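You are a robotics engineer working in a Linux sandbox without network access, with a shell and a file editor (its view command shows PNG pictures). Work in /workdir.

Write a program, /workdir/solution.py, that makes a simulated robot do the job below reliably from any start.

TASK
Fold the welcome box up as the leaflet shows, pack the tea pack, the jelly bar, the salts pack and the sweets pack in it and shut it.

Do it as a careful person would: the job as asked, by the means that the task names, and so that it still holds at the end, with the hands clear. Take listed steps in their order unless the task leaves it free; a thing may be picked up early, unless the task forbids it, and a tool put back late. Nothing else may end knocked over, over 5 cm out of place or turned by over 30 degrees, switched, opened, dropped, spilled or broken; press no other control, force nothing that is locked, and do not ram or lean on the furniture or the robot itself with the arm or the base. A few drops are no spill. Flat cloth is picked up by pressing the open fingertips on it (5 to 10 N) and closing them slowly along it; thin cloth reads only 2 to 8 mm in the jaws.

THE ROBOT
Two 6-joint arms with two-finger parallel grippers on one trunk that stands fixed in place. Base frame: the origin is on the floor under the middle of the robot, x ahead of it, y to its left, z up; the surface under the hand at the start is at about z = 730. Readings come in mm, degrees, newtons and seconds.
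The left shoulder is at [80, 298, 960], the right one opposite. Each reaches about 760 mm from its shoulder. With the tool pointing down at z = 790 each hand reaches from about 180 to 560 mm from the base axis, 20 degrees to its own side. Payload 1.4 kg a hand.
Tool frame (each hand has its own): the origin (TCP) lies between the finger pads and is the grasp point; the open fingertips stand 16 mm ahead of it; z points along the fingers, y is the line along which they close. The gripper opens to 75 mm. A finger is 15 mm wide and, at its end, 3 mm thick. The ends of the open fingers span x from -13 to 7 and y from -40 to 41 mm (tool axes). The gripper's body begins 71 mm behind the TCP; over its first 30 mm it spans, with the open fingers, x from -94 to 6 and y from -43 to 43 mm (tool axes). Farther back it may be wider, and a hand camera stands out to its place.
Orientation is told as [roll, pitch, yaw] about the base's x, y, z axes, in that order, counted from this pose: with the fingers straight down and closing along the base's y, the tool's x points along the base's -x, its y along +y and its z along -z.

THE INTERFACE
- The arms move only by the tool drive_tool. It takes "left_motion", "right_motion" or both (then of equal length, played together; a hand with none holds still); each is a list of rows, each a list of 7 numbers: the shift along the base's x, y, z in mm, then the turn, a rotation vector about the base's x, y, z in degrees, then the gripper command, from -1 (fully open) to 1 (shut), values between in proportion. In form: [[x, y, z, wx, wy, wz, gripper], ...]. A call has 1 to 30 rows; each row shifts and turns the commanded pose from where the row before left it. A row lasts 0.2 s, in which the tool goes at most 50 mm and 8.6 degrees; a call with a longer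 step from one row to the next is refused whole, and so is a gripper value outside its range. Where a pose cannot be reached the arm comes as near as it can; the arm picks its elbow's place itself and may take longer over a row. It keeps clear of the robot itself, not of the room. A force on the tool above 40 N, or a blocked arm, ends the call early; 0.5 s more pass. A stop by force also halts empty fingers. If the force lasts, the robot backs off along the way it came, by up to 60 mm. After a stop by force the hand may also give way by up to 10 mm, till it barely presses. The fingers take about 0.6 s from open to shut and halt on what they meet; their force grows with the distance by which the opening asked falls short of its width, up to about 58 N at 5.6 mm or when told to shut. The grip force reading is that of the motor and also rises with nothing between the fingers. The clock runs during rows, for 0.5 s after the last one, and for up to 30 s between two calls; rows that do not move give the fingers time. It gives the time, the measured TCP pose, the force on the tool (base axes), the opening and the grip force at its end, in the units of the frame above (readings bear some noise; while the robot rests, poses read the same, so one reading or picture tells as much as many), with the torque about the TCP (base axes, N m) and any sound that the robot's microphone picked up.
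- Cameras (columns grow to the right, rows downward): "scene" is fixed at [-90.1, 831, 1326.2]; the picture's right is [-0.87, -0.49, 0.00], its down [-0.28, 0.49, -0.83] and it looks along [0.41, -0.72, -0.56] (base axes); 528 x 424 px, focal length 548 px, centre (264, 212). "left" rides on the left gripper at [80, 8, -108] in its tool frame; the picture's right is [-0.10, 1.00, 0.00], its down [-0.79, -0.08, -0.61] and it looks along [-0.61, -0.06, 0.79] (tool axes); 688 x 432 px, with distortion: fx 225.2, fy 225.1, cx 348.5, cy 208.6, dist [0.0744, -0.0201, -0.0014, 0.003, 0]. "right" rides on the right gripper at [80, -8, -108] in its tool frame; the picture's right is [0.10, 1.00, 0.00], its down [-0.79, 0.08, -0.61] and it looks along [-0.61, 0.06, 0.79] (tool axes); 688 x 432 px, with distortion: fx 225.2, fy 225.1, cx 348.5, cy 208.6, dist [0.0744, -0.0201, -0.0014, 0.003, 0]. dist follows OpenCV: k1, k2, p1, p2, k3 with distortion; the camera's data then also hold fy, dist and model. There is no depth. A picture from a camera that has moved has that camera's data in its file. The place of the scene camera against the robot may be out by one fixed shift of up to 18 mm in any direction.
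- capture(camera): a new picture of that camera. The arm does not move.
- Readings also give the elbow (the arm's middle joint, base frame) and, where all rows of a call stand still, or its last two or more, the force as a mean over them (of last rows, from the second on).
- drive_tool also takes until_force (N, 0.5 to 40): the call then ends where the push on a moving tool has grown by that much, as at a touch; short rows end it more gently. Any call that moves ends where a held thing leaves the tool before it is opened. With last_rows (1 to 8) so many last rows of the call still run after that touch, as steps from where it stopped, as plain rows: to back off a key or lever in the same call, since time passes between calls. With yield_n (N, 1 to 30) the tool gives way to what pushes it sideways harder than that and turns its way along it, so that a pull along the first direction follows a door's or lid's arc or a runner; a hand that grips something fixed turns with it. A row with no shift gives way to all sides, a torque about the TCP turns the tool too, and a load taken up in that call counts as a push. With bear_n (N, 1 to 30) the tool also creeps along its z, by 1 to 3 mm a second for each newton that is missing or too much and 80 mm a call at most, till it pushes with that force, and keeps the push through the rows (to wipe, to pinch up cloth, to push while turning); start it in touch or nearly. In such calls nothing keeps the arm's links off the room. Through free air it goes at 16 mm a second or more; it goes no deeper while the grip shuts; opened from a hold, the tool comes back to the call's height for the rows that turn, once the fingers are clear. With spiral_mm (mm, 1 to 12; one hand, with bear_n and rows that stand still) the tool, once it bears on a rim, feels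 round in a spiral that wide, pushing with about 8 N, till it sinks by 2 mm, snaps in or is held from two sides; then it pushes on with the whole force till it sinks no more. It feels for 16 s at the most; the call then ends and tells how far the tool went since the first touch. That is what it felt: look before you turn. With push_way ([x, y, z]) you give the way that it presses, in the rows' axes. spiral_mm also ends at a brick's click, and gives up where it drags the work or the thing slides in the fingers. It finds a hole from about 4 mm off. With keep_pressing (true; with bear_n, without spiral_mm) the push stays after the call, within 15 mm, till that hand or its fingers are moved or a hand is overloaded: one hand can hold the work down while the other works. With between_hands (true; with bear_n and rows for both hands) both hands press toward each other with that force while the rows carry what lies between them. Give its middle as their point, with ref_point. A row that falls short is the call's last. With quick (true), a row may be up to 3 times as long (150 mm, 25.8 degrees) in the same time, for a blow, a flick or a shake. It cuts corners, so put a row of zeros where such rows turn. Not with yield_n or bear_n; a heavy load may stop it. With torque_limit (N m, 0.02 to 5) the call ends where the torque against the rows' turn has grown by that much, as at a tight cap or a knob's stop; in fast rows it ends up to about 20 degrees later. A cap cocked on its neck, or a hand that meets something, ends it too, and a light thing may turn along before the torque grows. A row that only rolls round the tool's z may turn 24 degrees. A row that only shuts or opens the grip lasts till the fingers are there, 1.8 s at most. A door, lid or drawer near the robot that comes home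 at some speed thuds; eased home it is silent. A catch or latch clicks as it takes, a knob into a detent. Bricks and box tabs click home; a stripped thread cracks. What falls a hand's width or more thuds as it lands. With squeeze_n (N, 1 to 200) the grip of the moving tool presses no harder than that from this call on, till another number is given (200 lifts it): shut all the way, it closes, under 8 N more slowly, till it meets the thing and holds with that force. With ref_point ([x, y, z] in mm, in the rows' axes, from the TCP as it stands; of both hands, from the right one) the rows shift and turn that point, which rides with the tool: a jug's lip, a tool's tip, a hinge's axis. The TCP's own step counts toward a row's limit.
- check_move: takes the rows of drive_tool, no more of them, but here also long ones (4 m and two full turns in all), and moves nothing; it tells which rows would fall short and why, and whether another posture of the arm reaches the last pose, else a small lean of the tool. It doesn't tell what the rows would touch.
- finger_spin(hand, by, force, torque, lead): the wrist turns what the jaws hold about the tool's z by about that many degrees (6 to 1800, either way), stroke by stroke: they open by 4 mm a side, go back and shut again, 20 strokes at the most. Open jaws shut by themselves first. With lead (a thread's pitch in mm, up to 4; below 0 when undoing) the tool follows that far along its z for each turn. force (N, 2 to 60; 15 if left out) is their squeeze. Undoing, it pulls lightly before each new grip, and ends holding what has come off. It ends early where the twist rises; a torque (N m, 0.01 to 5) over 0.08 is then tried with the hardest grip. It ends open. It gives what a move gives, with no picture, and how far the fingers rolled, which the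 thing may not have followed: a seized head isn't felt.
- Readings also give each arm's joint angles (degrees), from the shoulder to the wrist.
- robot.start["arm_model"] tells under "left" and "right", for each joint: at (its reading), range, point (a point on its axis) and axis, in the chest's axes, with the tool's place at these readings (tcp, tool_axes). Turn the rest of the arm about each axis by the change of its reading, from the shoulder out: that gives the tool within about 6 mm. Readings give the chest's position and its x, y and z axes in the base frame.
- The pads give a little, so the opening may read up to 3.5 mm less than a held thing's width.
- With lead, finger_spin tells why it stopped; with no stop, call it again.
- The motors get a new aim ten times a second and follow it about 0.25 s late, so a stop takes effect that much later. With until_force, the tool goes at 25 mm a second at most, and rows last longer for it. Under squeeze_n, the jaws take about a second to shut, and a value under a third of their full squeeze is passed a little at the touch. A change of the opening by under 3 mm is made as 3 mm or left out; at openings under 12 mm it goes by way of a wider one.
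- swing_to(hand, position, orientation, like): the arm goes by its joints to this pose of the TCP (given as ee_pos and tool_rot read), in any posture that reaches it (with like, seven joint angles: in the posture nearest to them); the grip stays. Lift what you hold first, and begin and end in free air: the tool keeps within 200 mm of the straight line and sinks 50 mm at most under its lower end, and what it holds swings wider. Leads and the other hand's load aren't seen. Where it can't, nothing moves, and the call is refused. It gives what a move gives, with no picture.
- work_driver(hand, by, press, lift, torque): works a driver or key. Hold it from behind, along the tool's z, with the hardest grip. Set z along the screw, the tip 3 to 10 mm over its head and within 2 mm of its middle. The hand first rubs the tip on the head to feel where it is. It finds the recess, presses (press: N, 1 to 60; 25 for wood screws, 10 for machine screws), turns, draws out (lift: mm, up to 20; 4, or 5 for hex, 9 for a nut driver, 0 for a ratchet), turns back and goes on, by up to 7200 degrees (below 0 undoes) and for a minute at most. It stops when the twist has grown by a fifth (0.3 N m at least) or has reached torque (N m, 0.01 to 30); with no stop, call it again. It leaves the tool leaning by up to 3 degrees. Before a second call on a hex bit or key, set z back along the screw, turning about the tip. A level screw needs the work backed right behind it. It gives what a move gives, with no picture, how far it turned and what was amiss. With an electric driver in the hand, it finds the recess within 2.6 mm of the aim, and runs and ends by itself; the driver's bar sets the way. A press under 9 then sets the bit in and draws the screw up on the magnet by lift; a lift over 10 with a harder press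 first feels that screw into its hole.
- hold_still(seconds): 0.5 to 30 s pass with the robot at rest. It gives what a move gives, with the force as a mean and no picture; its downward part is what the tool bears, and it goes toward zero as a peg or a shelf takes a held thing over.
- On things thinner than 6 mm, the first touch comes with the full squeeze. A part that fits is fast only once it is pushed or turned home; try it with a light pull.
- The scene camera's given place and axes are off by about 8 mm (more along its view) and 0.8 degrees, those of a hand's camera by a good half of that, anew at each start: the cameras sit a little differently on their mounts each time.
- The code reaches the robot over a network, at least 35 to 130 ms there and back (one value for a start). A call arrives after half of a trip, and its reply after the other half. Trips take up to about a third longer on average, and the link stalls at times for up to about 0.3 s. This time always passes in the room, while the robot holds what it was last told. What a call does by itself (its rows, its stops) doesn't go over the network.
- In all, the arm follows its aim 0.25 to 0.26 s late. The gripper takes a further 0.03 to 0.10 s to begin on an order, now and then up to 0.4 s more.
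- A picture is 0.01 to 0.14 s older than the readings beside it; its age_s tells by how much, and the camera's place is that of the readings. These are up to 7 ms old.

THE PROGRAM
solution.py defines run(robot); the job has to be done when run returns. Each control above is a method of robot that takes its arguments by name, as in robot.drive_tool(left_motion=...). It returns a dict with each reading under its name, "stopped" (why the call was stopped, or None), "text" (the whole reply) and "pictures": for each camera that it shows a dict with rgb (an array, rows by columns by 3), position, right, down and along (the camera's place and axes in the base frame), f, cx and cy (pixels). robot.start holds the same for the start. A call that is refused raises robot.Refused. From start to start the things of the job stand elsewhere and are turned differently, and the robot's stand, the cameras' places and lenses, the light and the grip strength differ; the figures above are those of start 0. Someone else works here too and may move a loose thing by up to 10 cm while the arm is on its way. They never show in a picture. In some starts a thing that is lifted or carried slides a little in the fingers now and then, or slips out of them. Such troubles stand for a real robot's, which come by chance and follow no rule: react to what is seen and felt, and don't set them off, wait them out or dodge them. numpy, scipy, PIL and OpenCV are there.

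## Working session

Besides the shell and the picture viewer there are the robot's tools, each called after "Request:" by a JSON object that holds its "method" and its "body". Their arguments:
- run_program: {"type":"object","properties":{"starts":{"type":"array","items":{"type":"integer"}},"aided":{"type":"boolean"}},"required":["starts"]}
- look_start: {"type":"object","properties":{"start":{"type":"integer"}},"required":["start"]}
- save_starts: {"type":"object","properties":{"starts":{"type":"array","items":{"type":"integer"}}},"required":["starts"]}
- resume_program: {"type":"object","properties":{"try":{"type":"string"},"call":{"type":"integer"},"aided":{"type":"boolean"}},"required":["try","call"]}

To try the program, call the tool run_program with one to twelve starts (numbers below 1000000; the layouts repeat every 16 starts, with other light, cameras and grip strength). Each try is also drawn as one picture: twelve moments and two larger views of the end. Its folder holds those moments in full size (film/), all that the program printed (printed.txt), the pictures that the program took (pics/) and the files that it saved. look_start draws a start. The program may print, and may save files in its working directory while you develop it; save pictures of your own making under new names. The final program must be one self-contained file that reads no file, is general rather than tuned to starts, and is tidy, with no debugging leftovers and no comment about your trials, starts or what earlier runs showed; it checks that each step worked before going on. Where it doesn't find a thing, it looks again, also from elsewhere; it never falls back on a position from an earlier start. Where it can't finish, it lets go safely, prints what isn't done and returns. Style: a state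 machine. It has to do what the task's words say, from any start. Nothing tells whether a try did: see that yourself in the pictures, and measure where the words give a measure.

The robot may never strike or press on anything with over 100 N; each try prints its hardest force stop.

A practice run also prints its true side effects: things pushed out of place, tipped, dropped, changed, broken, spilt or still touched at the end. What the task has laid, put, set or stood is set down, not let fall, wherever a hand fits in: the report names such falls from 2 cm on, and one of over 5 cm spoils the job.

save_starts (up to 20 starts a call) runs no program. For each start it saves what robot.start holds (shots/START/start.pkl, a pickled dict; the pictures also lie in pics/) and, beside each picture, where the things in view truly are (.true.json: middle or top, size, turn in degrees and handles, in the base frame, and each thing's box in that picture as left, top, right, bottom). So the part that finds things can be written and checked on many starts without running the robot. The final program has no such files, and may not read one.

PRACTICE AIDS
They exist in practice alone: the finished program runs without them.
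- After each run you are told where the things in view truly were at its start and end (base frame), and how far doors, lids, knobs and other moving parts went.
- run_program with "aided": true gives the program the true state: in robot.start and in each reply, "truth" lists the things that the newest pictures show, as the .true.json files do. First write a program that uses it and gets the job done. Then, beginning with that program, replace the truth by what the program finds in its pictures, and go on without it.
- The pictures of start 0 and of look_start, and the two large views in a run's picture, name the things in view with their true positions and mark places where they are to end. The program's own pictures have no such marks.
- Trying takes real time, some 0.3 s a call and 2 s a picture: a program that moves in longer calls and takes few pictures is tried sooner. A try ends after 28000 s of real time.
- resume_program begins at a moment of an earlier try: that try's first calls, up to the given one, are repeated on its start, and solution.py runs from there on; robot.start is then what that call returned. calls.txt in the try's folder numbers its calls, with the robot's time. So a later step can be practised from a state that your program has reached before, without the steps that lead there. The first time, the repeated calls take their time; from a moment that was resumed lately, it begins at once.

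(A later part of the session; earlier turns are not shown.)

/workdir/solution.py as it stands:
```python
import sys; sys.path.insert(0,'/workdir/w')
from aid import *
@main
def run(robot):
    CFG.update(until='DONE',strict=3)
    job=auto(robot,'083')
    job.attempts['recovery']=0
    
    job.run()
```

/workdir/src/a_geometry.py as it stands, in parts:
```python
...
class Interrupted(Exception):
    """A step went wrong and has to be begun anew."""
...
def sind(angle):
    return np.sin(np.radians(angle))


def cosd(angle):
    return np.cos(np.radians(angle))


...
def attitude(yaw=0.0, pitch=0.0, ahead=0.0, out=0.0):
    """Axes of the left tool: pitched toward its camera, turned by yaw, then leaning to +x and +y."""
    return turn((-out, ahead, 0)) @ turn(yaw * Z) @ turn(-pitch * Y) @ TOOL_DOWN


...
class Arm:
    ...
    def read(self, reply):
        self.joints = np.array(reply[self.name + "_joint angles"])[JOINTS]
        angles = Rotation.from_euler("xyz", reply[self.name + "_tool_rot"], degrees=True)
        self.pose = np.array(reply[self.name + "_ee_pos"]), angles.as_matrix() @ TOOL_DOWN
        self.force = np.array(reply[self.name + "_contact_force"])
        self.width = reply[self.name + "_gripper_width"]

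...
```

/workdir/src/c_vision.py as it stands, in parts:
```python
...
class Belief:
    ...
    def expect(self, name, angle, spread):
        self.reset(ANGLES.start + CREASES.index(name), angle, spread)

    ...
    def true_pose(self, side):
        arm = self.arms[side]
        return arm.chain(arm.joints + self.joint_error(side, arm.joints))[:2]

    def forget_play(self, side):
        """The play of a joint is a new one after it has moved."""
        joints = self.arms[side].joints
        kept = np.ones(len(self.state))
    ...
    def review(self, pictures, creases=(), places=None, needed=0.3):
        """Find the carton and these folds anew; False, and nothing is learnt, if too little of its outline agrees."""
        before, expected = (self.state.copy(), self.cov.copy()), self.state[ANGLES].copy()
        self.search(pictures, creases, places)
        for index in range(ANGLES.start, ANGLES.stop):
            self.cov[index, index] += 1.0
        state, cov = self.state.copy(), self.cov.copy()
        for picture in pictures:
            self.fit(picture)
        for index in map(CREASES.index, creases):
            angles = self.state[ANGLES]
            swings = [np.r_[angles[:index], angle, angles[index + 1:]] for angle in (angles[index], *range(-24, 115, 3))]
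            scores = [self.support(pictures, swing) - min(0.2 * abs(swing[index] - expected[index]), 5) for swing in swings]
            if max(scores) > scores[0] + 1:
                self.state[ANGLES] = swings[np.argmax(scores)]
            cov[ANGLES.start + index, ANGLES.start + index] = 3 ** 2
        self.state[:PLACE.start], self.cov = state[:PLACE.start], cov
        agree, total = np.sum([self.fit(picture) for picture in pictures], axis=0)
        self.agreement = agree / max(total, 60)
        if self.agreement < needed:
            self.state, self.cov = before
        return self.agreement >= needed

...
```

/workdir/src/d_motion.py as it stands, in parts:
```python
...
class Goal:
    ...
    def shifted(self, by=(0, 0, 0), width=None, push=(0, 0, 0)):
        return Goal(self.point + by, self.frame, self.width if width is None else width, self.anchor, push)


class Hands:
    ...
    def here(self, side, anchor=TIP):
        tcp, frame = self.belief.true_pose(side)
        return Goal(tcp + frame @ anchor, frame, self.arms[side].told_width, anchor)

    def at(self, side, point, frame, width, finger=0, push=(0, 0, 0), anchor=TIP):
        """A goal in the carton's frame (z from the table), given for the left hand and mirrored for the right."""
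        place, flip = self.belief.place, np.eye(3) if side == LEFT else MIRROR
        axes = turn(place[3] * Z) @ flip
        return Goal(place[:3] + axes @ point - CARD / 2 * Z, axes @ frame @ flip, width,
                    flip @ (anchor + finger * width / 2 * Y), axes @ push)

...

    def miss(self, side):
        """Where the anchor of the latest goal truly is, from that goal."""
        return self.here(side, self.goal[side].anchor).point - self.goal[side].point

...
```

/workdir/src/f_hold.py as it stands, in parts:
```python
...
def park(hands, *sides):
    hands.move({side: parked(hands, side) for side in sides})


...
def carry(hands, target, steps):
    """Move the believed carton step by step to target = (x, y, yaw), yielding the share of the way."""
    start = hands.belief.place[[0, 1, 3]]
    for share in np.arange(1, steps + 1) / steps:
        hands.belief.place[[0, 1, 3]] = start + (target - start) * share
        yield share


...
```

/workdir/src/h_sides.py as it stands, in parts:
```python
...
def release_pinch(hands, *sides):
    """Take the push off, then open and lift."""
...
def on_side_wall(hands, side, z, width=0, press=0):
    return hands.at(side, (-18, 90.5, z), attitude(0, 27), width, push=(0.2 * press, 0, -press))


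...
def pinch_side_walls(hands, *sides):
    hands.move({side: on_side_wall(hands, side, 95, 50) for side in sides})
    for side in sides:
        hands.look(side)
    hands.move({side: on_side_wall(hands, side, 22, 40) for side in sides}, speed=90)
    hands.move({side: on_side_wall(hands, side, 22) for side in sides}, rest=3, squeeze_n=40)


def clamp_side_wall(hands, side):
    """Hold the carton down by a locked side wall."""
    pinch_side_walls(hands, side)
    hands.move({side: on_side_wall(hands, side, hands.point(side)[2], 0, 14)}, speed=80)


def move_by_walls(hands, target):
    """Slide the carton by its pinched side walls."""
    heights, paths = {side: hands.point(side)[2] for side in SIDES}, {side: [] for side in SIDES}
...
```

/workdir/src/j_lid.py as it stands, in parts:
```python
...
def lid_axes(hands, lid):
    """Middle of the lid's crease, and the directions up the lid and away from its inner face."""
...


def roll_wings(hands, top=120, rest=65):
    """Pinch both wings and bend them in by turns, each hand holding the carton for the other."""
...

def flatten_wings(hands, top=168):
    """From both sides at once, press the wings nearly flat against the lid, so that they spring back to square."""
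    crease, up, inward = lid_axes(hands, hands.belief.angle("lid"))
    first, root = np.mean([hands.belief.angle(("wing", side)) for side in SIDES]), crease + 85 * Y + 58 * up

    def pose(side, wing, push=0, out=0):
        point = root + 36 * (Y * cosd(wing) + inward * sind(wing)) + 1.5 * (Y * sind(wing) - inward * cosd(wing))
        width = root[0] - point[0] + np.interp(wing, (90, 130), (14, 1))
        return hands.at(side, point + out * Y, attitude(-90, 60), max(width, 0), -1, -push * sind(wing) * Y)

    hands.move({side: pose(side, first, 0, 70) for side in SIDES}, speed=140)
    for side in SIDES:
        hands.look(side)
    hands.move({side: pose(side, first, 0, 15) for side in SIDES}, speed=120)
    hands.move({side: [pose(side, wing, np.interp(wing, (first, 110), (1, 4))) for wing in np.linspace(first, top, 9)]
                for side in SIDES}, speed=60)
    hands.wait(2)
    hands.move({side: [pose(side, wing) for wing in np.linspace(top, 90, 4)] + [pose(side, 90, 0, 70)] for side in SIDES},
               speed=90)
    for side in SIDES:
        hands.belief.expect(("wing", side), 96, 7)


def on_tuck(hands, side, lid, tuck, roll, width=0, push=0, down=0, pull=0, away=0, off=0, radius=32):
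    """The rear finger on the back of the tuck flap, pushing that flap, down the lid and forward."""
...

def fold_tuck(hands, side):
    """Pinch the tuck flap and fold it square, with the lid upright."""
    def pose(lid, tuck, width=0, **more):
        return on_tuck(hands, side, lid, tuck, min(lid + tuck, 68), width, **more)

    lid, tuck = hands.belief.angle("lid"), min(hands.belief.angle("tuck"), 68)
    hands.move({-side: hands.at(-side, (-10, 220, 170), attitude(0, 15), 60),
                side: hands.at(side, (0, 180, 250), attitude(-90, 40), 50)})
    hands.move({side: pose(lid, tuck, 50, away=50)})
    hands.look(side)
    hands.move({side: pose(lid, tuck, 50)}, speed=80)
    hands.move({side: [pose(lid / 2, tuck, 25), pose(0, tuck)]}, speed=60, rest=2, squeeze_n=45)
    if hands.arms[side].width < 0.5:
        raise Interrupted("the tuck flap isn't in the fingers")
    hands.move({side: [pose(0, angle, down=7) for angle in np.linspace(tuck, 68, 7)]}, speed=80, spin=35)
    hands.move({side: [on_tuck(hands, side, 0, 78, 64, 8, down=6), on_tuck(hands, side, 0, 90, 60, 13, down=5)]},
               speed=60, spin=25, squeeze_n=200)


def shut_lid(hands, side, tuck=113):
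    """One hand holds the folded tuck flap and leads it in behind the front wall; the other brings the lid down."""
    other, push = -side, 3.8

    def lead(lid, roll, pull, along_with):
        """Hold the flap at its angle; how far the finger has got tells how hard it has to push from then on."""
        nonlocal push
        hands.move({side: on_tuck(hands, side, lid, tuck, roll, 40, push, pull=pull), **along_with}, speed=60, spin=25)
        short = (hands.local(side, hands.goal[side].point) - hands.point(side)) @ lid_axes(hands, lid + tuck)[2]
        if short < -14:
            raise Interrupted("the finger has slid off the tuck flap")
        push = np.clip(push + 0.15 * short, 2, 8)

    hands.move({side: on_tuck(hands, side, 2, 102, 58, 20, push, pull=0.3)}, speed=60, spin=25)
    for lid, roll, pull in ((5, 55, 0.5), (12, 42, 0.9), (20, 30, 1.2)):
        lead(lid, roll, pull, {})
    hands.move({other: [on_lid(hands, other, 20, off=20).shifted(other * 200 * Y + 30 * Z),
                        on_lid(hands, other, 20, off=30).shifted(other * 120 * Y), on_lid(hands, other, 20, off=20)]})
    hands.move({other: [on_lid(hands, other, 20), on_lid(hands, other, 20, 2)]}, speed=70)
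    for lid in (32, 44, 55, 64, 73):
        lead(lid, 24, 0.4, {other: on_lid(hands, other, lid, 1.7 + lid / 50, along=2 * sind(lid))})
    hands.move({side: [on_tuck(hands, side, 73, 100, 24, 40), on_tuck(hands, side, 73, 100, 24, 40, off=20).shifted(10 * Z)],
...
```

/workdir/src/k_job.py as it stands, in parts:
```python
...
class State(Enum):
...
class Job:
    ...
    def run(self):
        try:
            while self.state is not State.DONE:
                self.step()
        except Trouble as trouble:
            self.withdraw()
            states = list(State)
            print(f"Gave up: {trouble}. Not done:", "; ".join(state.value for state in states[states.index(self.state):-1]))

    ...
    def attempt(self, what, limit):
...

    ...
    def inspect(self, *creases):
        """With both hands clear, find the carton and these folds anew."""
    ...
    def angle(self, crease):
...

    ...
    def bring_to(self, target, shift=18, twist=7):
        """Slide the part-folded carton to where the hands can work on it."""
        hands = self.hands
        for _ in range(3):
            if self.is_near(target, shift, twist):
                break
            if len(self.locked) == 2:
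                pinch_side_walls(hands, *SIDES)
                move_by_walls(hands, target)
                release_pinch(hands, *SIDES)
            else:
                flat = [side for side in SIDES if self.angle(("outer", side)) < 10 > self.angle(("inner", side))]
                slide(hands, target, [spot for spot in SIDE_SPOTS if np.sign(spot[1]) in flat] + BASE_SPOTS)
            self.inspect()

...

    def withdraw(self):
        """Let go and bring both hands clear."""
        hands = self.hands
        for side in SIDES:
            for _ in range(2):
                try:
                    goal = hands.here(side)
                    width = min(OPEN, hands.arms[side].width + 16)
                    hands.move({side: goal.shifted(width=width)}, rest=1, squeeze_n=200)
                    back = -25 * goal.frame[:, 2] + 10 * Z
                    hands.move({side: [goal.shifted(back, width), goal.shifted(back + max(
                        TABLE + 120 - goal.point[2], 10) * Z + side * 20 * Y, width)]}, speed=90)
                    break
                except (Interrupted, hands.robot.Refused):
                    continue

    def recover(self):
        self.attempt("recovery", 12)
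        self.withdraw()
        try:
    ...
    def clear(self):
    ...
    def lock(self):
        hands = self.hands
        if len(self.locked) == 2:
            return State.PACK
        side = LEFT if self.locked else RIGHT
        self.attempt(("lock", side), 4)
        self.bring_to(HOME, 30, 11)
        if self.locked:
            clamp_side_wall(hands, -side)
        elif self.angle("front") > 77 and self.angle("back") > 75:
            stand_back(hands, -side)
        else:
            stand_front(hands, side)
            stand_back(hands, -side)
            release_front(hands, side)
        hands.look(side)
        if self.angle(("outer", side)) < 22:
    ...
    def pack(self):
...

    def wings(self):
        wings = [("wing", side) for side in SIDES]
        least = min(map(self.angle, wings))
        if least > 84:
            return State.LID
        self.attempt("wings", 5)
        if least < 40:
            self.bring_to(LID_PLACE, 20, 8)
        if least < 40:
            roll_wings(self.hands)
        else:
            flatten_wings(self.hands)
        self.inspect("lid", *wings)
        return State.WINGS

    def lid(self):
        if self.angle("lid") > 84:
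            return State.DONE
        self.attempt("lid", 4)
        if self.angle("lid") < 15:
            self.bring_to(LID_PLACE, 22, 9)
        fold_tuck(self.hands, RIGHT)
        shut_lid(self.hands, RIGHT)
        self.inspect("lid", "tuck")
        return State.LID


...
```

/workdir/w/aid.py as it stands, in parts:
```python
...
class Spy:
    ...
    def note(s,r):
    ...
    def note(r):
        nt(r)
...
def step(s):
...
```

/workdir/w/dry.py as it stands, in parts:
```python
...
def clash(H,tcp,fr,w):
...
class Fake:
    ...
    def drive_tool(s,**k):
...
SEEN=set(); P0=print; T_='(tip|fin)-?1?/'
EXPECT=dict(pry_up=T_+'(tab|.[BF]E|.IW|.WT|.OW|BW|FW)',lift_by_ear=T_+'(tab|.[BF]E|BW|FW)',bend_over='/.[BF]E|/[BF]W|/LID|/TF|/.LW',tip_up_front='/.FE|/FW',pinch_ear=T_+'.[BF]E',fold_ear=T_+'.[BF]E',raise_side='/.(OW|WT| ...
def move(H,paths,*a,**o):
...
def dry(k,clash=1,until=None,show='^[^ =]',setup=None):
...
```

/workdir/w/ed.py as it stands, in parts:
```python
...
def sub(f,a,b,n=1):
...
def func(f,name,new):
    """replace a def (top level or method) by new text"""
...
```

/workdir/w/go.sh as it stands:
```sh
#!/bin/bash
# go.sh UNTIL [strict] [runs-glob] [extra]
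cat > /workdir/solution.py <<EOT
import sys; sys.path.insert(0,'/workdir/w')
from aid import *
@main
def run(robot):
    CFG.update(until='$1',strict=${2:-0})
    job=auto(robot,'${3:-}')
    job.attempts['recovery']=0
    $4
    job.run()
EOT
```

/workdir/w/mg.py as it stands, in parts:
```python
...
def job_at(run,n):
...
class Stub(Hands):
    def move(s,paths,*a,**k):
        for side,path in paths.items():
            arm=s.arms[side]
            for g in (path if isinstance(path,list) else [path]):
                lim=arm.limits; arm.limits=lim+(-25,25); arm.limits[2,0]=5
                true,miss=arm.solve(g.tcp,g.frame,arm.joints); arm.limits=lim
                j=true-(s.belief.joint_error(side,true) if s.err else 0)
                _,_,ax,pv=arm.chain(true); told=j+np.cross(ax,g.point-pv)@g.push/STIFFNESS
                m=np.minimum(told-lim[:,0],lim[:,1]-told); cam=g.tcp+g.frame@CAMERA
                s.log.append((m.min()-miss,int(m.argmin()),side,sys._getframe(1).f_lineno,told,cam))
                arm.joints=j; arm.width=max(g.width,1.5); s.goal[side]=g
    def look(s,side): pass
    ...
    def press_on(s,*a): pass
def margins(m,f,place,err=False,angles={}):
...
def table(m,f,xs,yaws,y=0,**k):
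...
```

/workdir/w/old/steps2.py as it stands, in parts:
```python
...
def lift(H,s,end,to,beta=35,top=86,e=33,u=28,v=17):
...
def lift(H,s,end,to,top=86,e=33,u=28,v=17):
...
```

```bash
cd /workdir/w; cat > e1.py <<'EOF'
from ed import *
func('j','on_lid','')
func('j','on_tuck','''def on_tuck(hands, side, lid, tuck, roll, width=0, push=0, down=0, away=0):
    """The rear finger on the back of the tuck flap, pushing that flap and down the lid."""
    crease, up, _ = lid_axes(hands, lid)
    along, face = lid_axes(hands, lid + tuck)[1:]
    frame = attitude(-90, 30, -roll)
    point = crease + LID_LENGTH * up + 32 * along + 4 * Y - away * frame[:, 2] - CARD / 2 * face
    return hands.at(side, point, frame, width, int(width < 45), push * face - down * up)


def astride(hands, side, lid, tuck, down=0, radius=33, spare=0, above=0):
    """The fingers astride the tuck flap's crease: the front one on the flap, the rear one on the back of the lid."""
    crease, up, _ = lid_axes(hands, lid)
    along, face = lid_axes(hands, lid + tuck)[1:]
    ahead = np.clip(33 - lid, -30, 6)
    to_flap, to_lid = 180 - lid - tuck - ahead, lid + ahead
    width = radius * (sind(to_flap) + cosd(to_flap) * sind(to_lid) / cosd(to_lid)) + CARD + spare
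    point = crease + LID_LENGTH * up + radius * along - CARD / 2 * face + above * Z
    return hands.at(side, point, attitude(-90, 25, ahead), min(width, OPEN), -1, -down * up)


def on_lid(hands, side, lid, push=0, off=0, reach=72, width=66):
    """The rear finger on the back of the lid."""
    crease, up, inward = lid_axes(hands, lid)
    frame = attitude(-90, 25, np.interp(lid, (68, 85), (-30, -8)))
    return hands.at(side, crease + reach * up - (1 + off) * inward, frame, width, 1, push * inward)
''')
func('j','fold_tuck','''def fold_tuck(hands, side):
    """Pinch the upright tuck flap and bend it past square."""
    def pose(tuck, width=0, **more):
        return on_tuck(hands, side, lid, tuck, tuck, width, **more)

    lid, first = hands.belief.angle("lid"), hands.belief.angle("tuck")
    hands.move({side: hands.at(side, (0, 180, 250), attitude(-90, 40), 50)})
    hands.move({side: pose(first, 50, away=50)})
    hands.look(side)
    hands.move({side: pose(first, 50)}, speed=80)
    hands.move({side: pose(first)}, rest=2, squeeze_n=45)
    if hands.arms[side].width < 0.5:
        raise Interrupted("the tuck flap isn't in the fingers")
    hands.move({side: [pose(tuck, down=7) for tuck in np.linspace(first, 68, 7)]}, speed=80, spin=35)
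    keys = (0, 78, 64, 8, 0, 6), (0, 90, 60, 13, 0, 5), (2, 104, 58, 20, 3.8), (4, 116, 55, 40, 4.3)
    hands.move({side: [on_tuck(hands, side, *key) for key in keys]}, speed=60, spin=25, rest=5, squeeze_n=200)
    hands.move({side: [on_tuck(hands, side, 0, tuck, 50, 40) for tuck in (95, 65)] + [on_tuck(hands, side, 0, 60, 45, 50, away=45)]},
               speed=100)
    hands.belief.expect("tuck", 66, 5)


def grip_tuck(hands, side, lid, down):
    """Come down astride the tuck flap's crease and press the flap past square."""
    first = hands.belief.angle("tuck")
    hands.move({side: astride(hands, side, lid, 90, 0, 36, 14, 55)})
    hands.look(side)
    hands.move({side: astride(hands, side, lid, 90, 0, 36, 9, 36 * cosd(first) + 8)}, speed=100)
    hands.move({side: [astride(hands, side, lid, 100, down / 2, 35, 7), astride(hands, side, lid, 114, down, 33, 1)]}, speed=50)


def crease_tuck(hands, side):
    """Squeeze the tuck flap flat against the lid, so that it springs back to past square."""
    grip_tuck(hands, side, 0, 3.5)
    hands.move({side: [astride(hands, side, 0, tuck, 3.5) for tuck in (130, 145, 160)]}, speed=40)
    hands.move({side: astride(hands, side, 0, 176, 1, spare=-3)}, rest=12, squeeze_n=25)
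    squeezed = 2 < hands.arms[side].width < 11
    hands.move({side: [astride(hands, side, 0, tuck, spare=4) for tuck in (150, 125, 100)]
                + [astride(hands, side, 0, 90, spare=10, above=40)]}, speed=70, squeeze_n=200)
    hands.move({side: hands.at(side, (0, 180, 220), attitude(-90, 25), 50)})
    hands.belief.expect("tuck", 97 if squeezed else 66, 4)
''')
func('j','shut_lid','''def shut_lid(hands, side):
    """Hold the tuck flap and the lid as one, lead the flap in behind the front wall and press the lid home."""
    first = hands.belief.angle("lid")
    hands.move({side: hands.at(side, (0, 180, 220), attitude(-90, 25), 50)})
    grip_tuck(hands, side, first, 2)
    for lids in np.split(np.linspace(first, 68, 9)[1:], 4):
        hands.move({side: [astride(hands, side, lid, 115, np.interp(lid, (25, 55), (2.2, 1))) for lid in lids]}, speed=60)
    hands.move({side: [on_lid(hands, side, 70, 1.5, width=56), on_lid(hands, side, 74, 2)]}, speed=50)
    hands.move({side: [on_lid(hands, side, 84, 5), on_lid(hands, side, 91, 14)]}, speed=50, rest=2)
    hands.move({side: [on_lid(hands, side, 91), on_lid(hands, side, 91, off=10), on_lid(hands, side, 91, off=10, reach=96)]}, speed=80)
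    hands.move({side: [on_lid(hands, side, 91, reach=96), on_lid(hands, side, 91, 15, reach=96)]}, speed=70, rest=2)
    hands.move({side: [on_lid(hands, side, 91, off=off, reach=96) for off in (0, 90)]}, speed=100)
    hands.belief.expect("lid", 90, 5)
    hands.belief.expect("tuck", 90, 5)
''')
func('k','wings','''    def wings(self):
        hands, wings = self.hands, [("wing", side) for side in SIDES]
        least = min(map(self.angle, wings))
        if least > 88 and self.angle("tuck") > 82:
            return State.LID
        self.attempt("wings", 8)
        self.bring_to(LID_PLACE, 24, 9)
        if least < 40:
            roll_wings(hands)
        elif self.angle("tuck") <= 82:
            if self.angle("tuck") < 55:
                fold_tuck(hands, RIGHT)
            crease_tuck(hands, RIGHT)
        else:
            flatten_wings(hands)
        self.inspect("lid", "tuck", *wings)
        return State.WINGS
''')
func('k','lid','''    def lid(self):
        if self.angle("lid") > 84:
            return State.DONE
        self.attempt("lid", 4)
        shut_lid(self.hands, RIGHT)
        self.inspect("lid", "tuck")
        return State.LID
''')
sub('j','def flatten_wings(hands, top=168):','def flatten_wings(hands, top=168, height=58, pitch=60):')
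sub('j','85 * Y + 58 * up','85 * Y + height * up')
sub('j','attitude(-90, 60), max','attitude(-90, pitch), max')
s=open('mg.py').read()
s=s.replace("s.log.append((m.min()-miss,int(m.argmin()),side,sys._getframe(1).f_lineno,told,cam))","s.log.append((m.min()-miss,int(m.argmin()),side,sys._getframe(1).f_lineno,told,cam,g,s.belief.frames))")
open('mg.py','w').write(s)
EOF
python3 e1.py; cat > x1.py <<'EOF'
from mg import *
import dry
m=job_at('085',470)
class H: pass
for h,p in ((58,60),(52,60),(52,66),(48,68)):
    L=margins(m,lambda s:flatten_wings(s,168,h,p),(364,0,-2),angles={'tuck':100,'lid':0})
    c={}
    for r in L:
        H.F=r[7]; dry.IGN={('wing',1),('wing',-1)}; dry.TOL[0]=8
        for k,v in dry.clash(H,r[6].tcp,r[6].frame,r[6].width).items(): c[k]=round(min(v,c.get(k,99)))
    print(h,p,min(r[0] for r in L).round(),c)
for f in (crease_tuck,fold_tuck,shut_lid):
    print(f.__name__); table(m,lambda h:f(h,RIGHT),(345,365,385),(-12,-2,8),0,angles={'tuck':0 if f==fold_tuck else 70,'lid':0})
for r in margins(m,lambda h:shut_lid(h,RIGHT),(364,0,0),angles={'tuck':97,'lid':0}): print(r[3],(r[6].point-(364,0,730)).round(),round(r[6].width),r[5].round())
EOF
python3 x1.py
```

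```text
58 60 23.0 {'tip/LID': 1, 'fin/LID': 1, 'fin/TF': -8}
52 60 23.0 {'tip/LID': 1, 'fin/LID': 1, 'fin/TF': -8, 'web/LID': 4, 'web/TF': 4}
52 66 17.0 {'tip/LID': 1, 'fin/LID': 1, 'fin/TF': -7, 'web/LID': 2, 'web/TF': 2}
48 68 14.0 {'tip/LID': 1, 'fin/LID': 1, 'fin/TF': -3, 'web/LID': 1, 'web/TF': -1}
crease_tuck
345   23 j3r@114 |   17 j3r@114 |   10 j3r@114
365   20 j3r@114 |   13 j3r@114 |    4 j3r@114
385   16 j3r@114 |    5 j2r@114 |  -17 j2r@114
fold_tuck
345   30 j3r@96  |   21 j3r@96  |   10 j3r@96 
365   29 j3r@97  |   20 j3r@96  |    9 j3r@96 
385   26 j3r@97  |   18 j3r@97  |    7 j3r@96 
shut_lid
345   23 j3r@114 |   17 j3r@114 |   10 j3r@114
365   20 j3r@114 |   13 j3r@114 |    4 j3r@114
385   16 j3r@114 |    5 j2r@114 |  -17 j2r@114
135 [   0. -180.  219.] 50 [ 364. -298. 1029.]
114 [ 19.   0. 222.] 52 [ 417. -118. 1029.]
116 [ 19.   0. 171.] 47 [ 415. -118.  978.]
117 [ 21.   0. 161.] 43 [ 415. -118.  969.]
117 [ 25.   0. 154.] 33 [ 414. -118.  962.]
138 [ 11.   0. 148.] 32 [ 400. -118.  956.]
138 [ -2.   0. 140.] 34 [ 388. -118.  948.]
138 [-13.   0. 131.] 37 [ 377. -118.  938.]
138 [-24.   0. 120.] 37 [ 358. -118.  930.]
138 [-32.   0. 107.] 37 [ 337. -118.  919.]
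138 [-38.   0.  94.] 37 [ 319. -118.  906.]
138 [-43.   0.  80.] 37 [ 302. -118.  889.]
138 [-45.   0.  65.] 40 [ 296. -118.  874.]
139 [-12.   0.  82.] 56 [ 291. -118.  870.]
139 [-13.   0.  78.] 66 [ 290. -118.  869.]
140 [-16.   0.  65.] 66 [ 303. -118.  869.]
140 [-16.   0.  57.] 66 [ 304. -118.  861.]
141 [-16.   0.  57.] 66 [ 304. -118.  861.]
141 [-16.   0.  67.] 66 [ 304. -118.  871.]
141 [-40.   0.  66.] 66 [ 280. -118.  871.]
142 [-40.   0.  56.] 66 [ 280. -118.  861.]
142 [-40.   0.  56.] 66 [ 280. -118.  861.]
143 [-40.   0.  56.] 66 [ 280. -118.  861.]
143 [-42.   0. 146.] 66 [ 278. -118.  951.]
```

```bash
cd /workdir/w; cat > x1.py <<'EOF'
from mg import *
import dry
m=job_at('085',470)
class H: pass
for h,p in ((45,60),(42,60),(45,65),(42,64),(40,62)):
    L=margins(m,lambda s:flatten_wings(s,168,h,p),(364,0,-2),angles={'tuck':98,'lid':0})
    c={}
    for r in L:
        H.F=r[7]; dry.IGN={('wing',1),('wing',-1)}; dry.TOL[0]=8
        for k,v in dry.clash(H,r[6].tcp,r[6].frame,r[6].width).items(): c[k]=round(min(v,c.get(k,99)))
    print(h,p,min(r[0] for r in L).round(),c)
EOF
python3 x1.py
```

```text
45 60 23.0 {'tip/LID': 1, 'fin/LID': 1, 'fin/TF': -8, 'web/LID': 1, 'web/TF': -1}
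42 60 23.0 {'tip/LID': 1, 'fin/LID': 1, 'web/LID': 1, 'fin/TF': -8, 'web/TF': -2}
45 65 18.0 {'tip/LID': 1, 'fin/LID': 1, 'web/LID': 1, 'fin/TF': -4, 'web/TF': -2}
42 64 19.0 {'tip/LID': 1, 'fin/LID': 1, 'web/LID': 1, 'fin/TF': -4, 'web/TF': -3}
40 62 21.0 {'tip/LID': 1, 'fin/LID': 1, 'fin/TF': -6, 'web/LID': 1, 'web/TF': -3}
```

```bash
cd /workdir/w; sed -i 's/for h,p in ((45,60).*/for h,p in ((48,72),(44,72),(48,76),(44,76),(52,78),(44,80)):/' x1.py; cat >> x1.py <<'EOF'
table(m,lambda s:flatten_wings(s,168,46,75),(345,365,385),(-10,-2,6),0,angles={'tuck':98,'lid':0})
table(m,lambda s:flatten_wings(s,168,46,75),(365,),(-10,-2,6),20,angles={'tuck':98,'lid':0})
L=margins(m,lambda s:flatten_wings(s,168,46,75),(364,0,-2),angles={'tuck':98,'lid':0})
for r in L[:3]: print(r[4],r[5])
print(pickle.loads(m['job'][0])['arms'][1].limits.T)
EOF
python3 x1.py
```

```text
48 72 8.0 {'tip/LID': 1, 'fin/LID': 1, 'fin/TF': 1, 'web/LID': 1, 'web/TF': -1}
44 72 8.0 {'tip/LID': 1, 'fin/LID': 1, 'web/LID': 1, 'web/TF': 0, 'fin/TF': 4}
48 76 -1.0 {'tip/LID': 1, 'fin/LID': 1, 'web/LID': 1, 'fin/TF': 5}
44 76 -1.0 {'tip/LID': 1, 'fin/LID': 1, 'web/LID': 1}
52 78 -6.0 {'tip/LID': 1, 'fin/LID': 1, 'fin/TF': 5, 'web/LID': 1}
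44 80 -13.0 {'tip/LID': 1, 'fin/LID': 1, 'web/LID': 7}
345  -14 j5l@50  |    1 j5l@50  |   -8 j5r@50 
365  -14 j5l@50  |    2 j5l@50  |   -7 j5r@50 
385  -14 j5l@50  |    3 j5l@50  |   -6 j5r@50 
365  -20 j5l@50  |   -7 j5l@50  |    2 j5r@50 
[  -5.3   42.8   99.8   62.8   16.7 -116.3] [422.  309.4 793.7]
[  -6.2   36.4  110.6   48.2   15.6 -105.7] [ 400.3 -312.7  793.7]
[  3.4  35.1 112.1  27.8  15.1 -84.8] [420.1 254.5 793.7]
[[-148.  -88.   36.  -88.    2. -118.]
 [ 173.  118.  175.   88.  178.  118.]]
```

```bash
cd /workdir/w; cat > e1.py <<'EOF'
from ed import *
sub('j','attitude(-90, pitch), max(width, 0), -1, -push * sind(wing) * Y)','attitude(90, -pitch), max(width, 0), 1, -push * sind(wing) * Y, HEEL)')
EOF
python3 e1.py; cat > x1.py <<'EOF'
from mg import *
import dry
m=job_at('085',470)
class H: pass
for h,p in ((56,50),(56,55),(52,55),(56,60),(50,50)):
    L=margins(m,lambda s:flatten_wings(s,168,h,p),(364,0,-2),angles={'tuck':100,'lid':0})
    c={}
    for r in L:
        H.F=r[7]; dry.IGN={('wing',1),('wing',-1)}; dry.TOL[0]=8
        for k,v in dry.clash(H,r[6].tcp,r[6].frame,r[6].width).items(): c[k]=round(min(v,c.get(k,99)))
    print(h,p,min(r[0] for r in L).round(),c)
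table(m,lambda s:flatten_wings(s,168,54,55),(345,365,385),(-10,-2,6),0,angles={'tuck':98,'lid':0})
for r in L[:5]: print(r[4],r[5])
EOF
python3 x1.py
```

```text
56 50 4.0 {'tip/LID': 1, 'fin/LID': 1, 'fin/TF': 3}
56 55 3.0 {'tip/LID': 1, 'fin/LID': 1, 'fin/TF': 7}
52 55 3.0 {'tip/LID': 1, 'fin/LID': 1}
56 60 1.0 {'tip/LID': 1, 'fin/LID': 1}
50 50 4.0 {'tip/LID': 1, 'fin/LID': 1, 'fin/TF': 7}
345  -10 j5r@54  |    2 j5r@54  |   -4 j5l@54 
365   -9 j5r@54  |    3 j5r@54  |   -3 j5l@54 
385   -8 j5r@54  |    4 j5r@54  |   -2 j5l@54 
[ -5.3  38.9 106.1  43.6  40.5  78.7] [418.5 209.1 983.5]
[ -6.2  34.4 114.2  36.3  40.2  83.5] [ 403.8 -212.4  983.5]
[  3.4  36.2 110.9  31.3  40.   92.2] [416.6 154.1 983.5]
[  3.1  32.3 118.1  23.5  40.3  97.9] [ 405.7 -157.4  983.5]
[  6.   35.7 111.7  28.   39.7  95.9] [416.1 139.2 983.5]
```

```bash
cd /workdir/w; cat > e1.py <<'EOF'
from ed import *
sub('j','attitude(90, -pitch), max(width, 0), 1, -push * sind(wing) * Y, HEEL)','frame, max(width, 0), -1, -push * sind(wing) * Y)')
sub('j','''        return hands.at(side, point + out * Y, frame''','''        frame = attitude(-90, np.interp(wing, (90, 150), (58, pitch)))
        return hands.at(side, point + out * Y, frame''')
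EOF
python3 e1.py; cat > x1.py <<'EOF'
from mg import *
import dry
m=job_at('085',470)
class H: pass
for h,p in ((46,72),(46,74),(44,73)):
    L=margins(m,lambda s:flatten_wings(s,168,h,p),(364,0,-2),angles={'tuck':99,'lid':0})
    c={}
    for r in L:
        H.F=r[7]; dry.IGN={('wing',1),('wing',-1)}; dry.TOL[0]=8
        for k,v in dry.clash(H,r[6].tcp,r[6].frame,r[6].width).items(): c[k]=round(min(v,c.get(k,99)))
    print(h,p,min(r[0] for r in L).round(),c)
table(m,lambda s:flatten_wings(s,168,46,73),(345,365,385),(-10,-2,6),0,angles={'tuck':98,'lid':0})
for r in L[10:14]: print(r[4],r[5])
EOF
python3 x1.py
```

```text
46 72 19.0 {'tip/LID': 1, 'fin/LID': 1, 'fin/TF': 2, 'web/LID': 1, 'web/TF': 0}
46 74 17.0 {'tip/LID': 1, 'fin/LID': 1, 'web/LID': 1, 'fin/TF': 4, 'web/TF': 2}
44 73 18.0 {'tip/LID': 1, 'fin/LID': 1, 'web/LID': 1, 'fin/TF': 5, 'web/TF': 1}
345   13 j5l@51  |   18 j4l@55  |   16 j4r@55 
365   13 j5l@51  |   18 j4l@55  |   16 j4r@55 
385   13 j5l@51  |   18 j4l@55  |   16 j4r@55 
[ 14.8  31.  119.5  -2.3  21.4 -56.8] [415.1 196.1 801.9]
[ 14.6  32.4 119.9  -7.2  20.  -53.7] [418.3 190.  796.6]
[ 14.7  33.1 118.9  -7.5  20.6 -52.9] [422.1 186.8 796.6]
[ 11.4  24.6 118.7  16.3  33.8 -66. ] [ 402.6 -248.3  833.6]
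```

```bash
cd /workdir/w; cat > e1.py <<'EOF'
from ed import *
sub('j','def flatten_wings(hands, top=168, height=58, pitch=60):','def flatten_wings(hands, top=168):')
sub('j','85 * Y + height * up','85 * Y + 45 * up')
sub('j','(58, pitch)','(58, 74)')
func('h','move_by_walls','')
func('h','pinch_side_walls','')
func('h','clamp_side_wall','''def clamp_side_wall(hands, side):
    """Hold the carton down by a locked side wall."""
    hands.move({side: on_side_wall(hands, side, 95, 50)})
    hands.look(side)
    hands.move({side: on_side_wall(hands, side, 22, 40)}, speed=90)
    hands.move({side: on_side_wall(hands, side, 22)}, rest=3, squeeze_n=40)
    hands.move({side: on_side_wall(hands, side, hands.point(side)[2], 0, 14)}, speed=80)
''')
func('h','release_pinch','''def release_pinch(hands, side):
    """Take the push off, then open and lift."""
    goal = hands.goal[side].shifted((hands.miss(side)[2] + 1) * Z)
    hands.move({side: goal}, speed=100)
    width = 36 if hands.arms[side].width < 8 else OPEN
    hands.move({side: goal.shifted(width=width)}, rest=1, squeeze_n=200)
    hands.move({side: goal.shifted(90 * Z - 20 * X, width=width)}, speed=100)
    park(hands, side)
''')
s=open('../src/f_hold.py').read().rstrip()+'''


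def shove(hands, target):
    """Take the carton between both hands, by its locked side walls, and slide it to target = (x, y, yaw)."""
    def pose(side, off=0, z=24, push=0):
        return hands.at(side, (-2, BASE_Y + 3 + off, z), attitude(0, 22, 0, 35), 0, 0, -push * Y, MID)

    hands.move({side: pose(side, 70, 70) for side in SIDES})
    for side in SIDES:
        hands.look(side)
    hands.move({side: [pose(side, 20), pose(side), pose(side, push=3)] for side in SIDES}, speed=80)
    steps = [{side: pose(side, push=3) for side in SIDES} for _ in carry(hands, target, 3)]
    hands.move({side: [step[side] for step in steps] for side in SIDES}, speed=70, spin=20, rest=1)
    hands.move({side: [pose(side), pose(side, 70, 50)] for side in SIDES}, speed=100)
'''
open('../src/f_hold.py','w').write(s)
sub('k','''                pinch_side_walls(hands, *SIDES)
                move_by_walls(hands, target)
                release_pinch(hands, *SIDES)
''','''                shove(hands, target)
''')
sub('d','''        arm = self.arms[side]
        row = [*(-12 * arm.pose[1][:, 2]), 0, 0, 0, 1 - 2 * arm.told_width / OPEN]
        self.note(self.robot.drive_tool(**{arm.name + "_motion": np.array([row] * 2).tolist()}))
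''','''        arm = self.arms[side]
        if arm.width > 0.5 and not self.laden(side):
            arm.told_width = min(OPEN, arm.width + 45)
        rows = [[*(-step * arm.pose[1][:, 2]), 0, 0, 0, 1 - 2 * arm.told_width / OPEN] for step in (0, 0, 0, 10, 10)]
        self.note(self.robot.drive_tool(**{arm.name + "_motion": np.array(rows).tolist()}))
''')
sub('d','''    def miss(self, side):''','''    def laden(self, side):
        """Whether the fingers are shut on something as thick as a pack."""
        return self.arms[side].told_width < 1 and self.arms[side].width > 24

    def miss(self, side):''')
func('k','withdraw','''    def withdraw(self):
        """Set down what is carried, let go and bring both hands clear."""
        hands = self.hands
        for side in SIDES:
            for _ in range(2):
                try:
                    width = hands.arms[side].width
                    if hands.laden(side) and self.state in (State.CLEAR, State.PACK):
                        goal = hands.here(side, PAD)
                        hands.move({side: goal.shifted((TABLE + PACK_HEIGHT / 2 - goal.point[2]) * Z)}, speed=60, rest=1)
                    width = 0 if width < 0.5 else min(OPEN, width + (10 if self.state is State.PACK else 60))
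                    goal = hands.here(side).shifted(width=width)
                    hands.move({side: goal}, rest=1, squeeze_n=200)
                    goal = goal.shifted(10 * Z - 25 * goal.frame[:, 2])
                    hands.move({side: [goal, goal.shifted(max(TABLE + 130 - goal.point[2], 10) * Z + side * 20 * Y)]}, speed=90)
                    break
                except (Interrupted, hands.robot.Refused):
                    continue
''')
sub('c','*range(-24, 115, 3)','*range(-42, 115, 3)')
EOF
python3 e1.py; cd ..; bash w/go.sh DONE 3 085
```

```text
(no output)
```

Request:
{"method": "resume_program", "body": {"try": "085_start0", "call": 470, "aided": true}}

```text
start 0: the program ran to its end; ended at 810 s after 50 calls; force stops 0; side effects: none; picture: runs/086_start0/film.png
truly, at the start (base frame, mm): welcome box middle [411.0, 125.0, 731.0], turned -92.0 degrees; tea pack middle [513.0, 364.0, 738.0], turned 137.0 degrees; welcome box inside top [415.0, 125.0, 732.0], turned -92.0 degrees; jelly bar middle [364.0, 502.0, 738.0], turned -44.0 degrees; salts pack middle [617.0, -112.0, 738.0], turned -129.0 degrees; sweets pack middle [275.0, -58.0, 738.0], turned 57.0 degrees; welcome box right front ear middle [323.0, 13.0, 731.0], turned to -0.0 degrees (shut 90.0, open 0.0); welcome box right wall top middle [405.0, -28.0, 731.0], turned to 0.0 degrees (shut 90.0, open 0.0); welcome box right outer wall middle [406.0, 3.0, 731.0], turned to 0.0 degrees (shut 90.0, open 0.0); welcome box right inner wall middle [403.0, -58.0, 731.0], turned to 0.0 degrees (shut 90.0, open 0.0); welcome box front wall middle [327.0, 128.0, 731.0], turned to 0.0 degrees (shut 90.0, open 0.0); welcome box left front ear middle [333.0,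 244.0, 731.0], turned to -0.0 degrees (shut 90.0, open 0.0); welcome box left wall top middle [417.0, 277.0, 731.0], turned to 0.0 degrees (shut 90.0, open 0.0); welcome box left outer wall middle [416.0, 247.0, 731.0], turned to -0.0 degrees (shut 90.0, open 0.0); welcome box left inner wall middle [419.0, 308.0, 731.0], turned to 0.0 degrees (shut 90.0, open 0.0); welcome box right back ear middle [489.0, 6.0, 731.0], turned to 0.0 degrees (shut 90.0, open 0.0)
truly, at the end (base frame, mm): welcome box left wall top middle [346.0, 91.0, 788.0], turned to 87.9 degrees (shut 90.0, open 0.0); welcome box right wall top middle [338.0, -91.0, 788.0], turned to 87.1 degrees (shut 90.0, open 0.0); welcome box left outer wall middle [347.0, 93.0, 760.0], turned to 89.5 degrees (shut 90.0, open 0.0); welcome box right outer wall middle [338.0, -94.0, 760.0], turned to 89.5 degrees (shut 90.0, open 0.0); welcome box left inner wall middle [346.0, 88.0, 760.0], turned to 91.7 degrees (shut 90.0, open 0.0); welcome box left lid wing middle [345.0, 83.0, 765.0], turned to 95.7 degrees (shut 90.0, open 0.0); welcome box right inner wall middle [338.0, -89.0, 760.0], turned to 92.2 degrees (shut 90.0, open 0.0); welcome box right lid wing middle [337.0, -83.0, 765.0], turned to 95.8 degrees (shut 90.0, open 0.0); welcome box lid middle [342.0, 0.0, 786.0], turned to 91.0 degrees (shut 90.0, open 0.0); welcome box tuck flap middle [292.0, 2.0, 758.0], turned to 97.4 degrees (shut 90.0, open 0.0); welcome box front wall middle [286.0, 2.0, 759.0], turned to 89.3 degrees (shut 90.0, open 0.0); welcome box back wall middle [397.0, -3.0, 760.0], turned to 91.3 degrees (shut 90.0, open 0.0)
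truly, parts that move: welcome box right front ear turns from 90 (shut) to 0 (open) degrees: -0 at the start, -0 to -0 on the way, -0 at the end; welcome box right wall top turns from 90 (shut) to 0 (open) degrees: 0 at the start, 0 to 87.3 on the way, 87.1 at the end; welcome box right outer wall turns from 90 (shut) to 0 (open) degrees: 0 at the start, 0 to 89.5 on the way, 89.5 at the end; welcome box right inner wall turns from 90 (shut) to 0 (open) degrees: 0 at the start, 0 to 92.2 on the way, 92.2 at the end; welcome box front wall turns from 90 (shut) to 0 (open) degrees: 0 at the start, 0 to 90.9 on the way, 89.3 at the end; welcome box left front ear turns from 90 (shut) to 0 (open) degrees: -0 at the start, -0 to 89.5 on the way, 89.5 at the end; welcome box left wall top turns from 90 (shut) to 0 (open) degrees: 0 at the start, 0 to 88.3 on the way, 87.9 at the end; welcome box left outer wall turns from 90 (shut) to 0 (open) degrees: -0 at the start, -0 to 89.6 on the way, 89.5 at the end
```

```bash
cd /workdir; S='LFE|LIW|LOW|LWT|RFE|RIW|ROW|RWT|LBE|RBE|FW|BW'; grep -vE "park|inspect" runs/086*/out.txt | sed -E "s/ ($S)=[-0-9]+//g; s/^ +//" | cut -c1-150 | head -64
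```

```text
resume (np.float64(0.0), '/workdir/runs/085_start0/mark_470.pkl')
471 fold_tuck:97 r(-3 184 249) e(-3 -3 -1) F(-2 0 0) w51.5 B(384 -6 0)-4 LLW=62 RLW=60 
472 fold_tuck:98 r(56 32 241) e(-4 -3 -2) F(-2 0 0) w51.5 B(384 -6 0)-4 LLW=62 RLW=60 
473 fold_tuck:99 look r d (0 1 -1) err (-2 5 0) 
474 fold_tuck:100 r(57 8 202) e(-4 -4 3) F(-1 -1 0) w51.5 B(384 -6 0)-4 LLW=62 RLW=60 
475 fold_tuck:101 r(56 8 199) e(-4 -4 -1) F(0 -1 0) w1.1 B(385 -6 0)-4 LLW=62 RLW=60 
476 fold_tuck:104 r(26 9 176) e(-4 -4 -5) F(0 1 6) w1.1 B(384 -5 0)-5 LLW=62 RLW=60 TF=72 
477 fold_tuck:106 r(19 11 151) e(0 -7 -1) F(0 -1 4) w40.0 B(384 -5 0)-5 LID=6 LLW=62 RLW=60 TF=120 
478 fold_tuck:107 r(-5 29 207) e(-5 -3 -4) F(1 1 0) w49.7 B(384 -5 0)-5 LLW=62 RLW=60 TF=64 
479 grip_tuck:115 r(15 5 224) e(-4 -5 1) F(-2 0 -1) w49.7 B(384 -5 0)-5 LLW=62 RLW=60 TF=64 
480 grip_tuck:116 look r d (2 -3 -1) err (-5 3 0) TF~69/64
481 grip_tuck:117 r(17 6 188) e(-2 -6 -3) F(2 2 0) w46.9 B(384 -5 0)-5 LLW=62 RLW=60 TF=64 
482 grip_tuck:118 r(19 6 149) e(-6 -5 -5) F(-1 -1 2) w33.0 B(384 -5 0)-5 LID=5 LLW=62 RLW=60 TF=114 
483 crease_tuck:124 r(38 6 139) e(-5 -6 2) F(-1 -1 2) w11.2 B(384 -5 0)-5 LID=4 LLW=62 RLW=60 TF=159 
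484 crease_tuck:125 r(49 5 138) e(-3 -5 3) F(0 0 2) w4.4 B(382 -3 0)-5 LLW=62 RLW=60 TF=172 
485 crease_tuck:127 r(18 2 210) e(-3 -2 2) F(-1 -1 0) w44.7 B(382 -3 0)-5 LLW=62 RLW=60 TF=97 
486 crease_tuck:129 r(1 181 219) e(0 -1 -1) F(1 0 0) w50.6 B(382 -3 0)-5 LLW=62 RLW=60 TF=97 
= 488 review 0.86  err (-3 3 0) TF~96/97 LLW~62/62 RLW~59/60
# WINGS 470-490 t=753 B(382 -3 0)-5 LLW=62 RLW=60
491 flatten_wings:51 l(22 176 101) e(-2 2 -3) F(-2 -1 1) w46.2 | r(22 177 104) e(-3 -2 0) F(0 0 1) w45.5 B(382 -3 0)-5 LLW=62 RLW=60 
492 flatten_wings:53 look l d (2 -1 2) err (-2 2 0) 
493 flatten_wings:53 look r d (1 2 1) err (-3 1 0) 
494 flatten_wings:54 l(23 123 97) e(-2 4 -6) F(1 0 0) w46.2 | r(21 121 102) e(-4 -2 -2) F(-1 0 0) w45.5 B(382 -3 0)-5 LLW=62 RLW=60 TF=97 
495 flatten_wings:55 l(43 52 101) e(-4 2 -2) F(-2 1 1) w9.5 | r(44 53 105) e(-3 -2 2) F(-1 -1 0) w9.7 B(379 -5 0)-5 LLW=169 RLW=168 TF=94 
497 flatten_wings:58 l(18 159 100) e(-2 3 -3) F(0 0 0) w49.9 | r(18 159 104) e(-1 -3 1) F(0 1 0) w49.5 B(377 -8 0)-10 LLW=96 RLW=96 TF=94 
= 499 review 0.79  err (-1 4 0) TF~93/94 LLW~98/96 RLW~95/96
# WINGS 490-501 t=776 B(377 -8 0)-10 LLW=96 RLW=96
502 shut_lid:136 r(0 184 219) e(-1 -4 -1) F(-1 0 0) w49.5 B(377 -8 0)-10 LLW=96 RLW=96 TF=94 
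503 grip_tuck:115 r(18 5 227) e(-2 -4 4) F(-3 -2 -2) w52.6 B(377 -8 0)-10 LLW=96 RLW=96 TF=94 
504 grip_tuck:116 look r d (2 -2 2) err (-1 4 0) 
505 grip_tuck:117 r(21 4 177) e(0 -4 2) F(2 1 1) w46.6 B(377 -8 0)-10 LLW=96 RLW=96 TF=94 
506 grip_tuck:118 r(26 5 153) e(-1 -5 -2) F(0 1 1) w32.6 B(377 -8 0)-10 LLW=96 RLW=96 TF=120 
507 shut_lid:139 r(7 4 137) e(8 -6 -5) F(0 -1 1) w32.8 B(377 -8 0)-10 LID=8 LLW=96 RLW=96 TF=131 
508 shut_lid:139 r(-9 3 123) e(15 -5 2) F(0 -1 2) w35.9 B(377 -8 0)-10 LID=18 LLW=96 RLW=96 TF=133 
509 shut_lid:139 r(-27 1 100) e(12 -4 6) F(0 0 1) w35.9 B(377 -8 0)-10 LID=37 LLW=96 RLW=96 TF=134 
510 shut_lid:139 r(-37 0 72) e(9 -2 8) F(-1 -1 2) w38.9 B(377 -8 0)-10 LID=56 LLW=96 RLW=96 TF=133 
511 shut_lid:140 r(-7 1 86) e(7 -2 9) F(-2 -2 4) w66.0 B(374 -9 0)-10 LID=61 LLW=96 RLW=96 TF=104 
512 shut_lid:141 r(-1 1 78) e(16 -4 22) F(-3 -4 23) w66.7 B(374 -9 0)-10 LID=63 LLW=96 RLW=96 TF=102 
513 shut_lid:142 r(-8 -8 87) e(34 2 22) F(0 0 2) w66.0 B(363 -2 0)-9 LID=57 LLW=96 RLW=96 TF=109 
!! 513 shut_lid:142 stopped in row 8 (right hand): the held thing left the tool; the comma (1 0 0) (0 0 2) 
514 shut_lid:142 r(-34 -9 73) e(9 8 8) F(0 0 2) w66.0 B(345 2 0)-3 LID=74 LLW=96 RLW=96 TF=102 
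515 shut_lid:143 r(-42 -3 55) e(0 3 0) F(1 0 15) w66.0 B(342 0 0)-3 LID=91 LLW=96 RLW=96 TF=97 
516 shut_lid:144 r(-46 4 138) e(-2 -3 -7) F(0 0 0) w66.0 B(342 0 0)-3 LID=91 LLW=96 RLW=96 TF=97 
= 518 review 0.98  err (-2 3 1) LID~100/91 TF~91/97
# LID 501-520 t=810 B(342 0 0)-3 LID=91 LLW=96 RLW=96 TF=97
```

```bash
cd /workdir/w; cat > e1.py <<'EOF'
from ed import *
sub('j','def flatten_wings(hands, top=168):','def flatten_wings(hands, top=164):')
sub('j','expect(("wing", side), 96, 7)','expect(("wing", side), 94, 7)')
func('j','astride','''def astride(hands, side, lid, tuck, down=0, pull=0, radius=32, spare=0, above=0):
    """The fingers astride the tuck flap's crease: the front one on the flap, the rear one on the back of the lid."""
    crease, up, inward = lid_axes(hands, lid)
    along, face = lid_axes(hands, lid + tuck)[1:]
    ahead = np.clip(33 - lid, -22, 6)
    to_flap, to_lid = 180 - lid - tuck - ahead, lid + ahead
    width = radius * (sind(to_flap) + cosd(to_flap) * sind(to_lid) / cosd(to_lid)) + CARD + spare
    point = crease + LID_LENGTH * up + radius * along - CARD / 2 * face + above * Z
    return hands.at(side, point, attitude(-90, 25, ahead), min(width, OPEN), -1, pull * inward - down * up)
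''')
func('j','on_lid','''def on_lid(hands, side, lid, push=0, off=0):
    """The rear finger on the back of the lid, near its front edge."""
    crease, up, inward = lid_axes(hands, lid)
    frame = attitude(-90, 25, np.interp(lid, (70, 85), (-16, -4)))
    return hands.at(side, crease + 90 * up - (1 + off) * inward, frame, 50, 1, push * inward)
''')
func('j','grip_tuck','''def grip_tuck(hands, side, lid, down):
    """Come down astride the tuck flap's crease and press the flap past square."""
    first = hands.belief.angle("tuck")
    hands.move({side: astride(hands, side, lid, 90, spare=18, above=55)})
    hands.look(side)
    hands.move({side: astride(hands, side, lid, 90, spare=13, above=36 * cosd(first) + 8)}, speed=100)
    hands.move({side: [astride(hands, side, lid, 100, down / 2, spare=9), astride(hands, side, lid, 114, down, spare=1)]},
               speed=50)
''')
func('j','crease_tuck','''def crease_tuck(hands, side):
    """Squeeze the tuck flap nearly flat against the lid, so that it springs back to square."""
    grip_tuck(hands, side, 0, 3)
    hands.move({side: [astride(hands, side, 0, tuck, 3) for tuck in (130, 145, 161)]}, speed=40, rest=10)
    hands.move({side: [astride(hands, side, 0, tuck, spare=4) for tuck in (140, 120, 100)]
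                + [astride(hands, side, 0, 90, spare=10, above=40)]}, speed=70)
    hands.move({side: hands.at(side, (0, 180, 220), attitude(-90, 25), 50)})
    hands.belief.expect("tuck", 90, 6)
''')
func('j','shut_lid','''def shut_lid(hands, side, low=70):
    """Hold the tuck flap and the lid as one, lead the flap in behind the front wall and press the lid home."""
    first = hands.belief.angle("lid")
    hands.move({side: hands.at(side, (0, 180, 220), attitude(-90, 25), 50)})
    grip_tuck(hands, side, first, 1.2)
    for lids in np.split(np.linspace(first, low, 9)[1:], 4):
        hands.move({side: [astride(hands, side, lid, 115, np.interp(lid, (10, 45), (1.2, 0.5)), 0.3 + lid / 70) for lid in lids]},
                   speed=60)
    hands.press_on(side, lid_axes(hands, low)[2], 3)
    hands.move({side: [on_lid(hands, side, low + 2, 1.8), on_lid(hands, side, 80, 2.5)]}, speed=50)
    home = hands.miss(side)[2] < 10
    if home:
        hands.move({side: [on_lid(hands, side, 88, 5), on_lid(hands, side, 91, 15)]}, speed=60, rest=3)
    hands.move({side: [on_lid(hands, side, 90 if home else 60, off=off) for off in (0, 20)]}, speed=80)
    hands.move({side: hands.at(side, (-30, 120, 220), attitude(-90, 25), 50)})
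    hands.belief.expect("lid", 90 if home else 40, 5)
''')
sub('k','self.angle("lid") > 84','self.angle("lid") > 85')
sub('k','''least > 88 and self.angle("tuck") > 82''','''least > 87 and self.angle("tuck") > 78''')
sub('k','''self.angle("tuck") <= 82''','''self.angle("tuck") <= 78''')
EOF
python3 e1.py; cd ..; bash w/go.sh DONE 3 085
```

```text
(no output)
```

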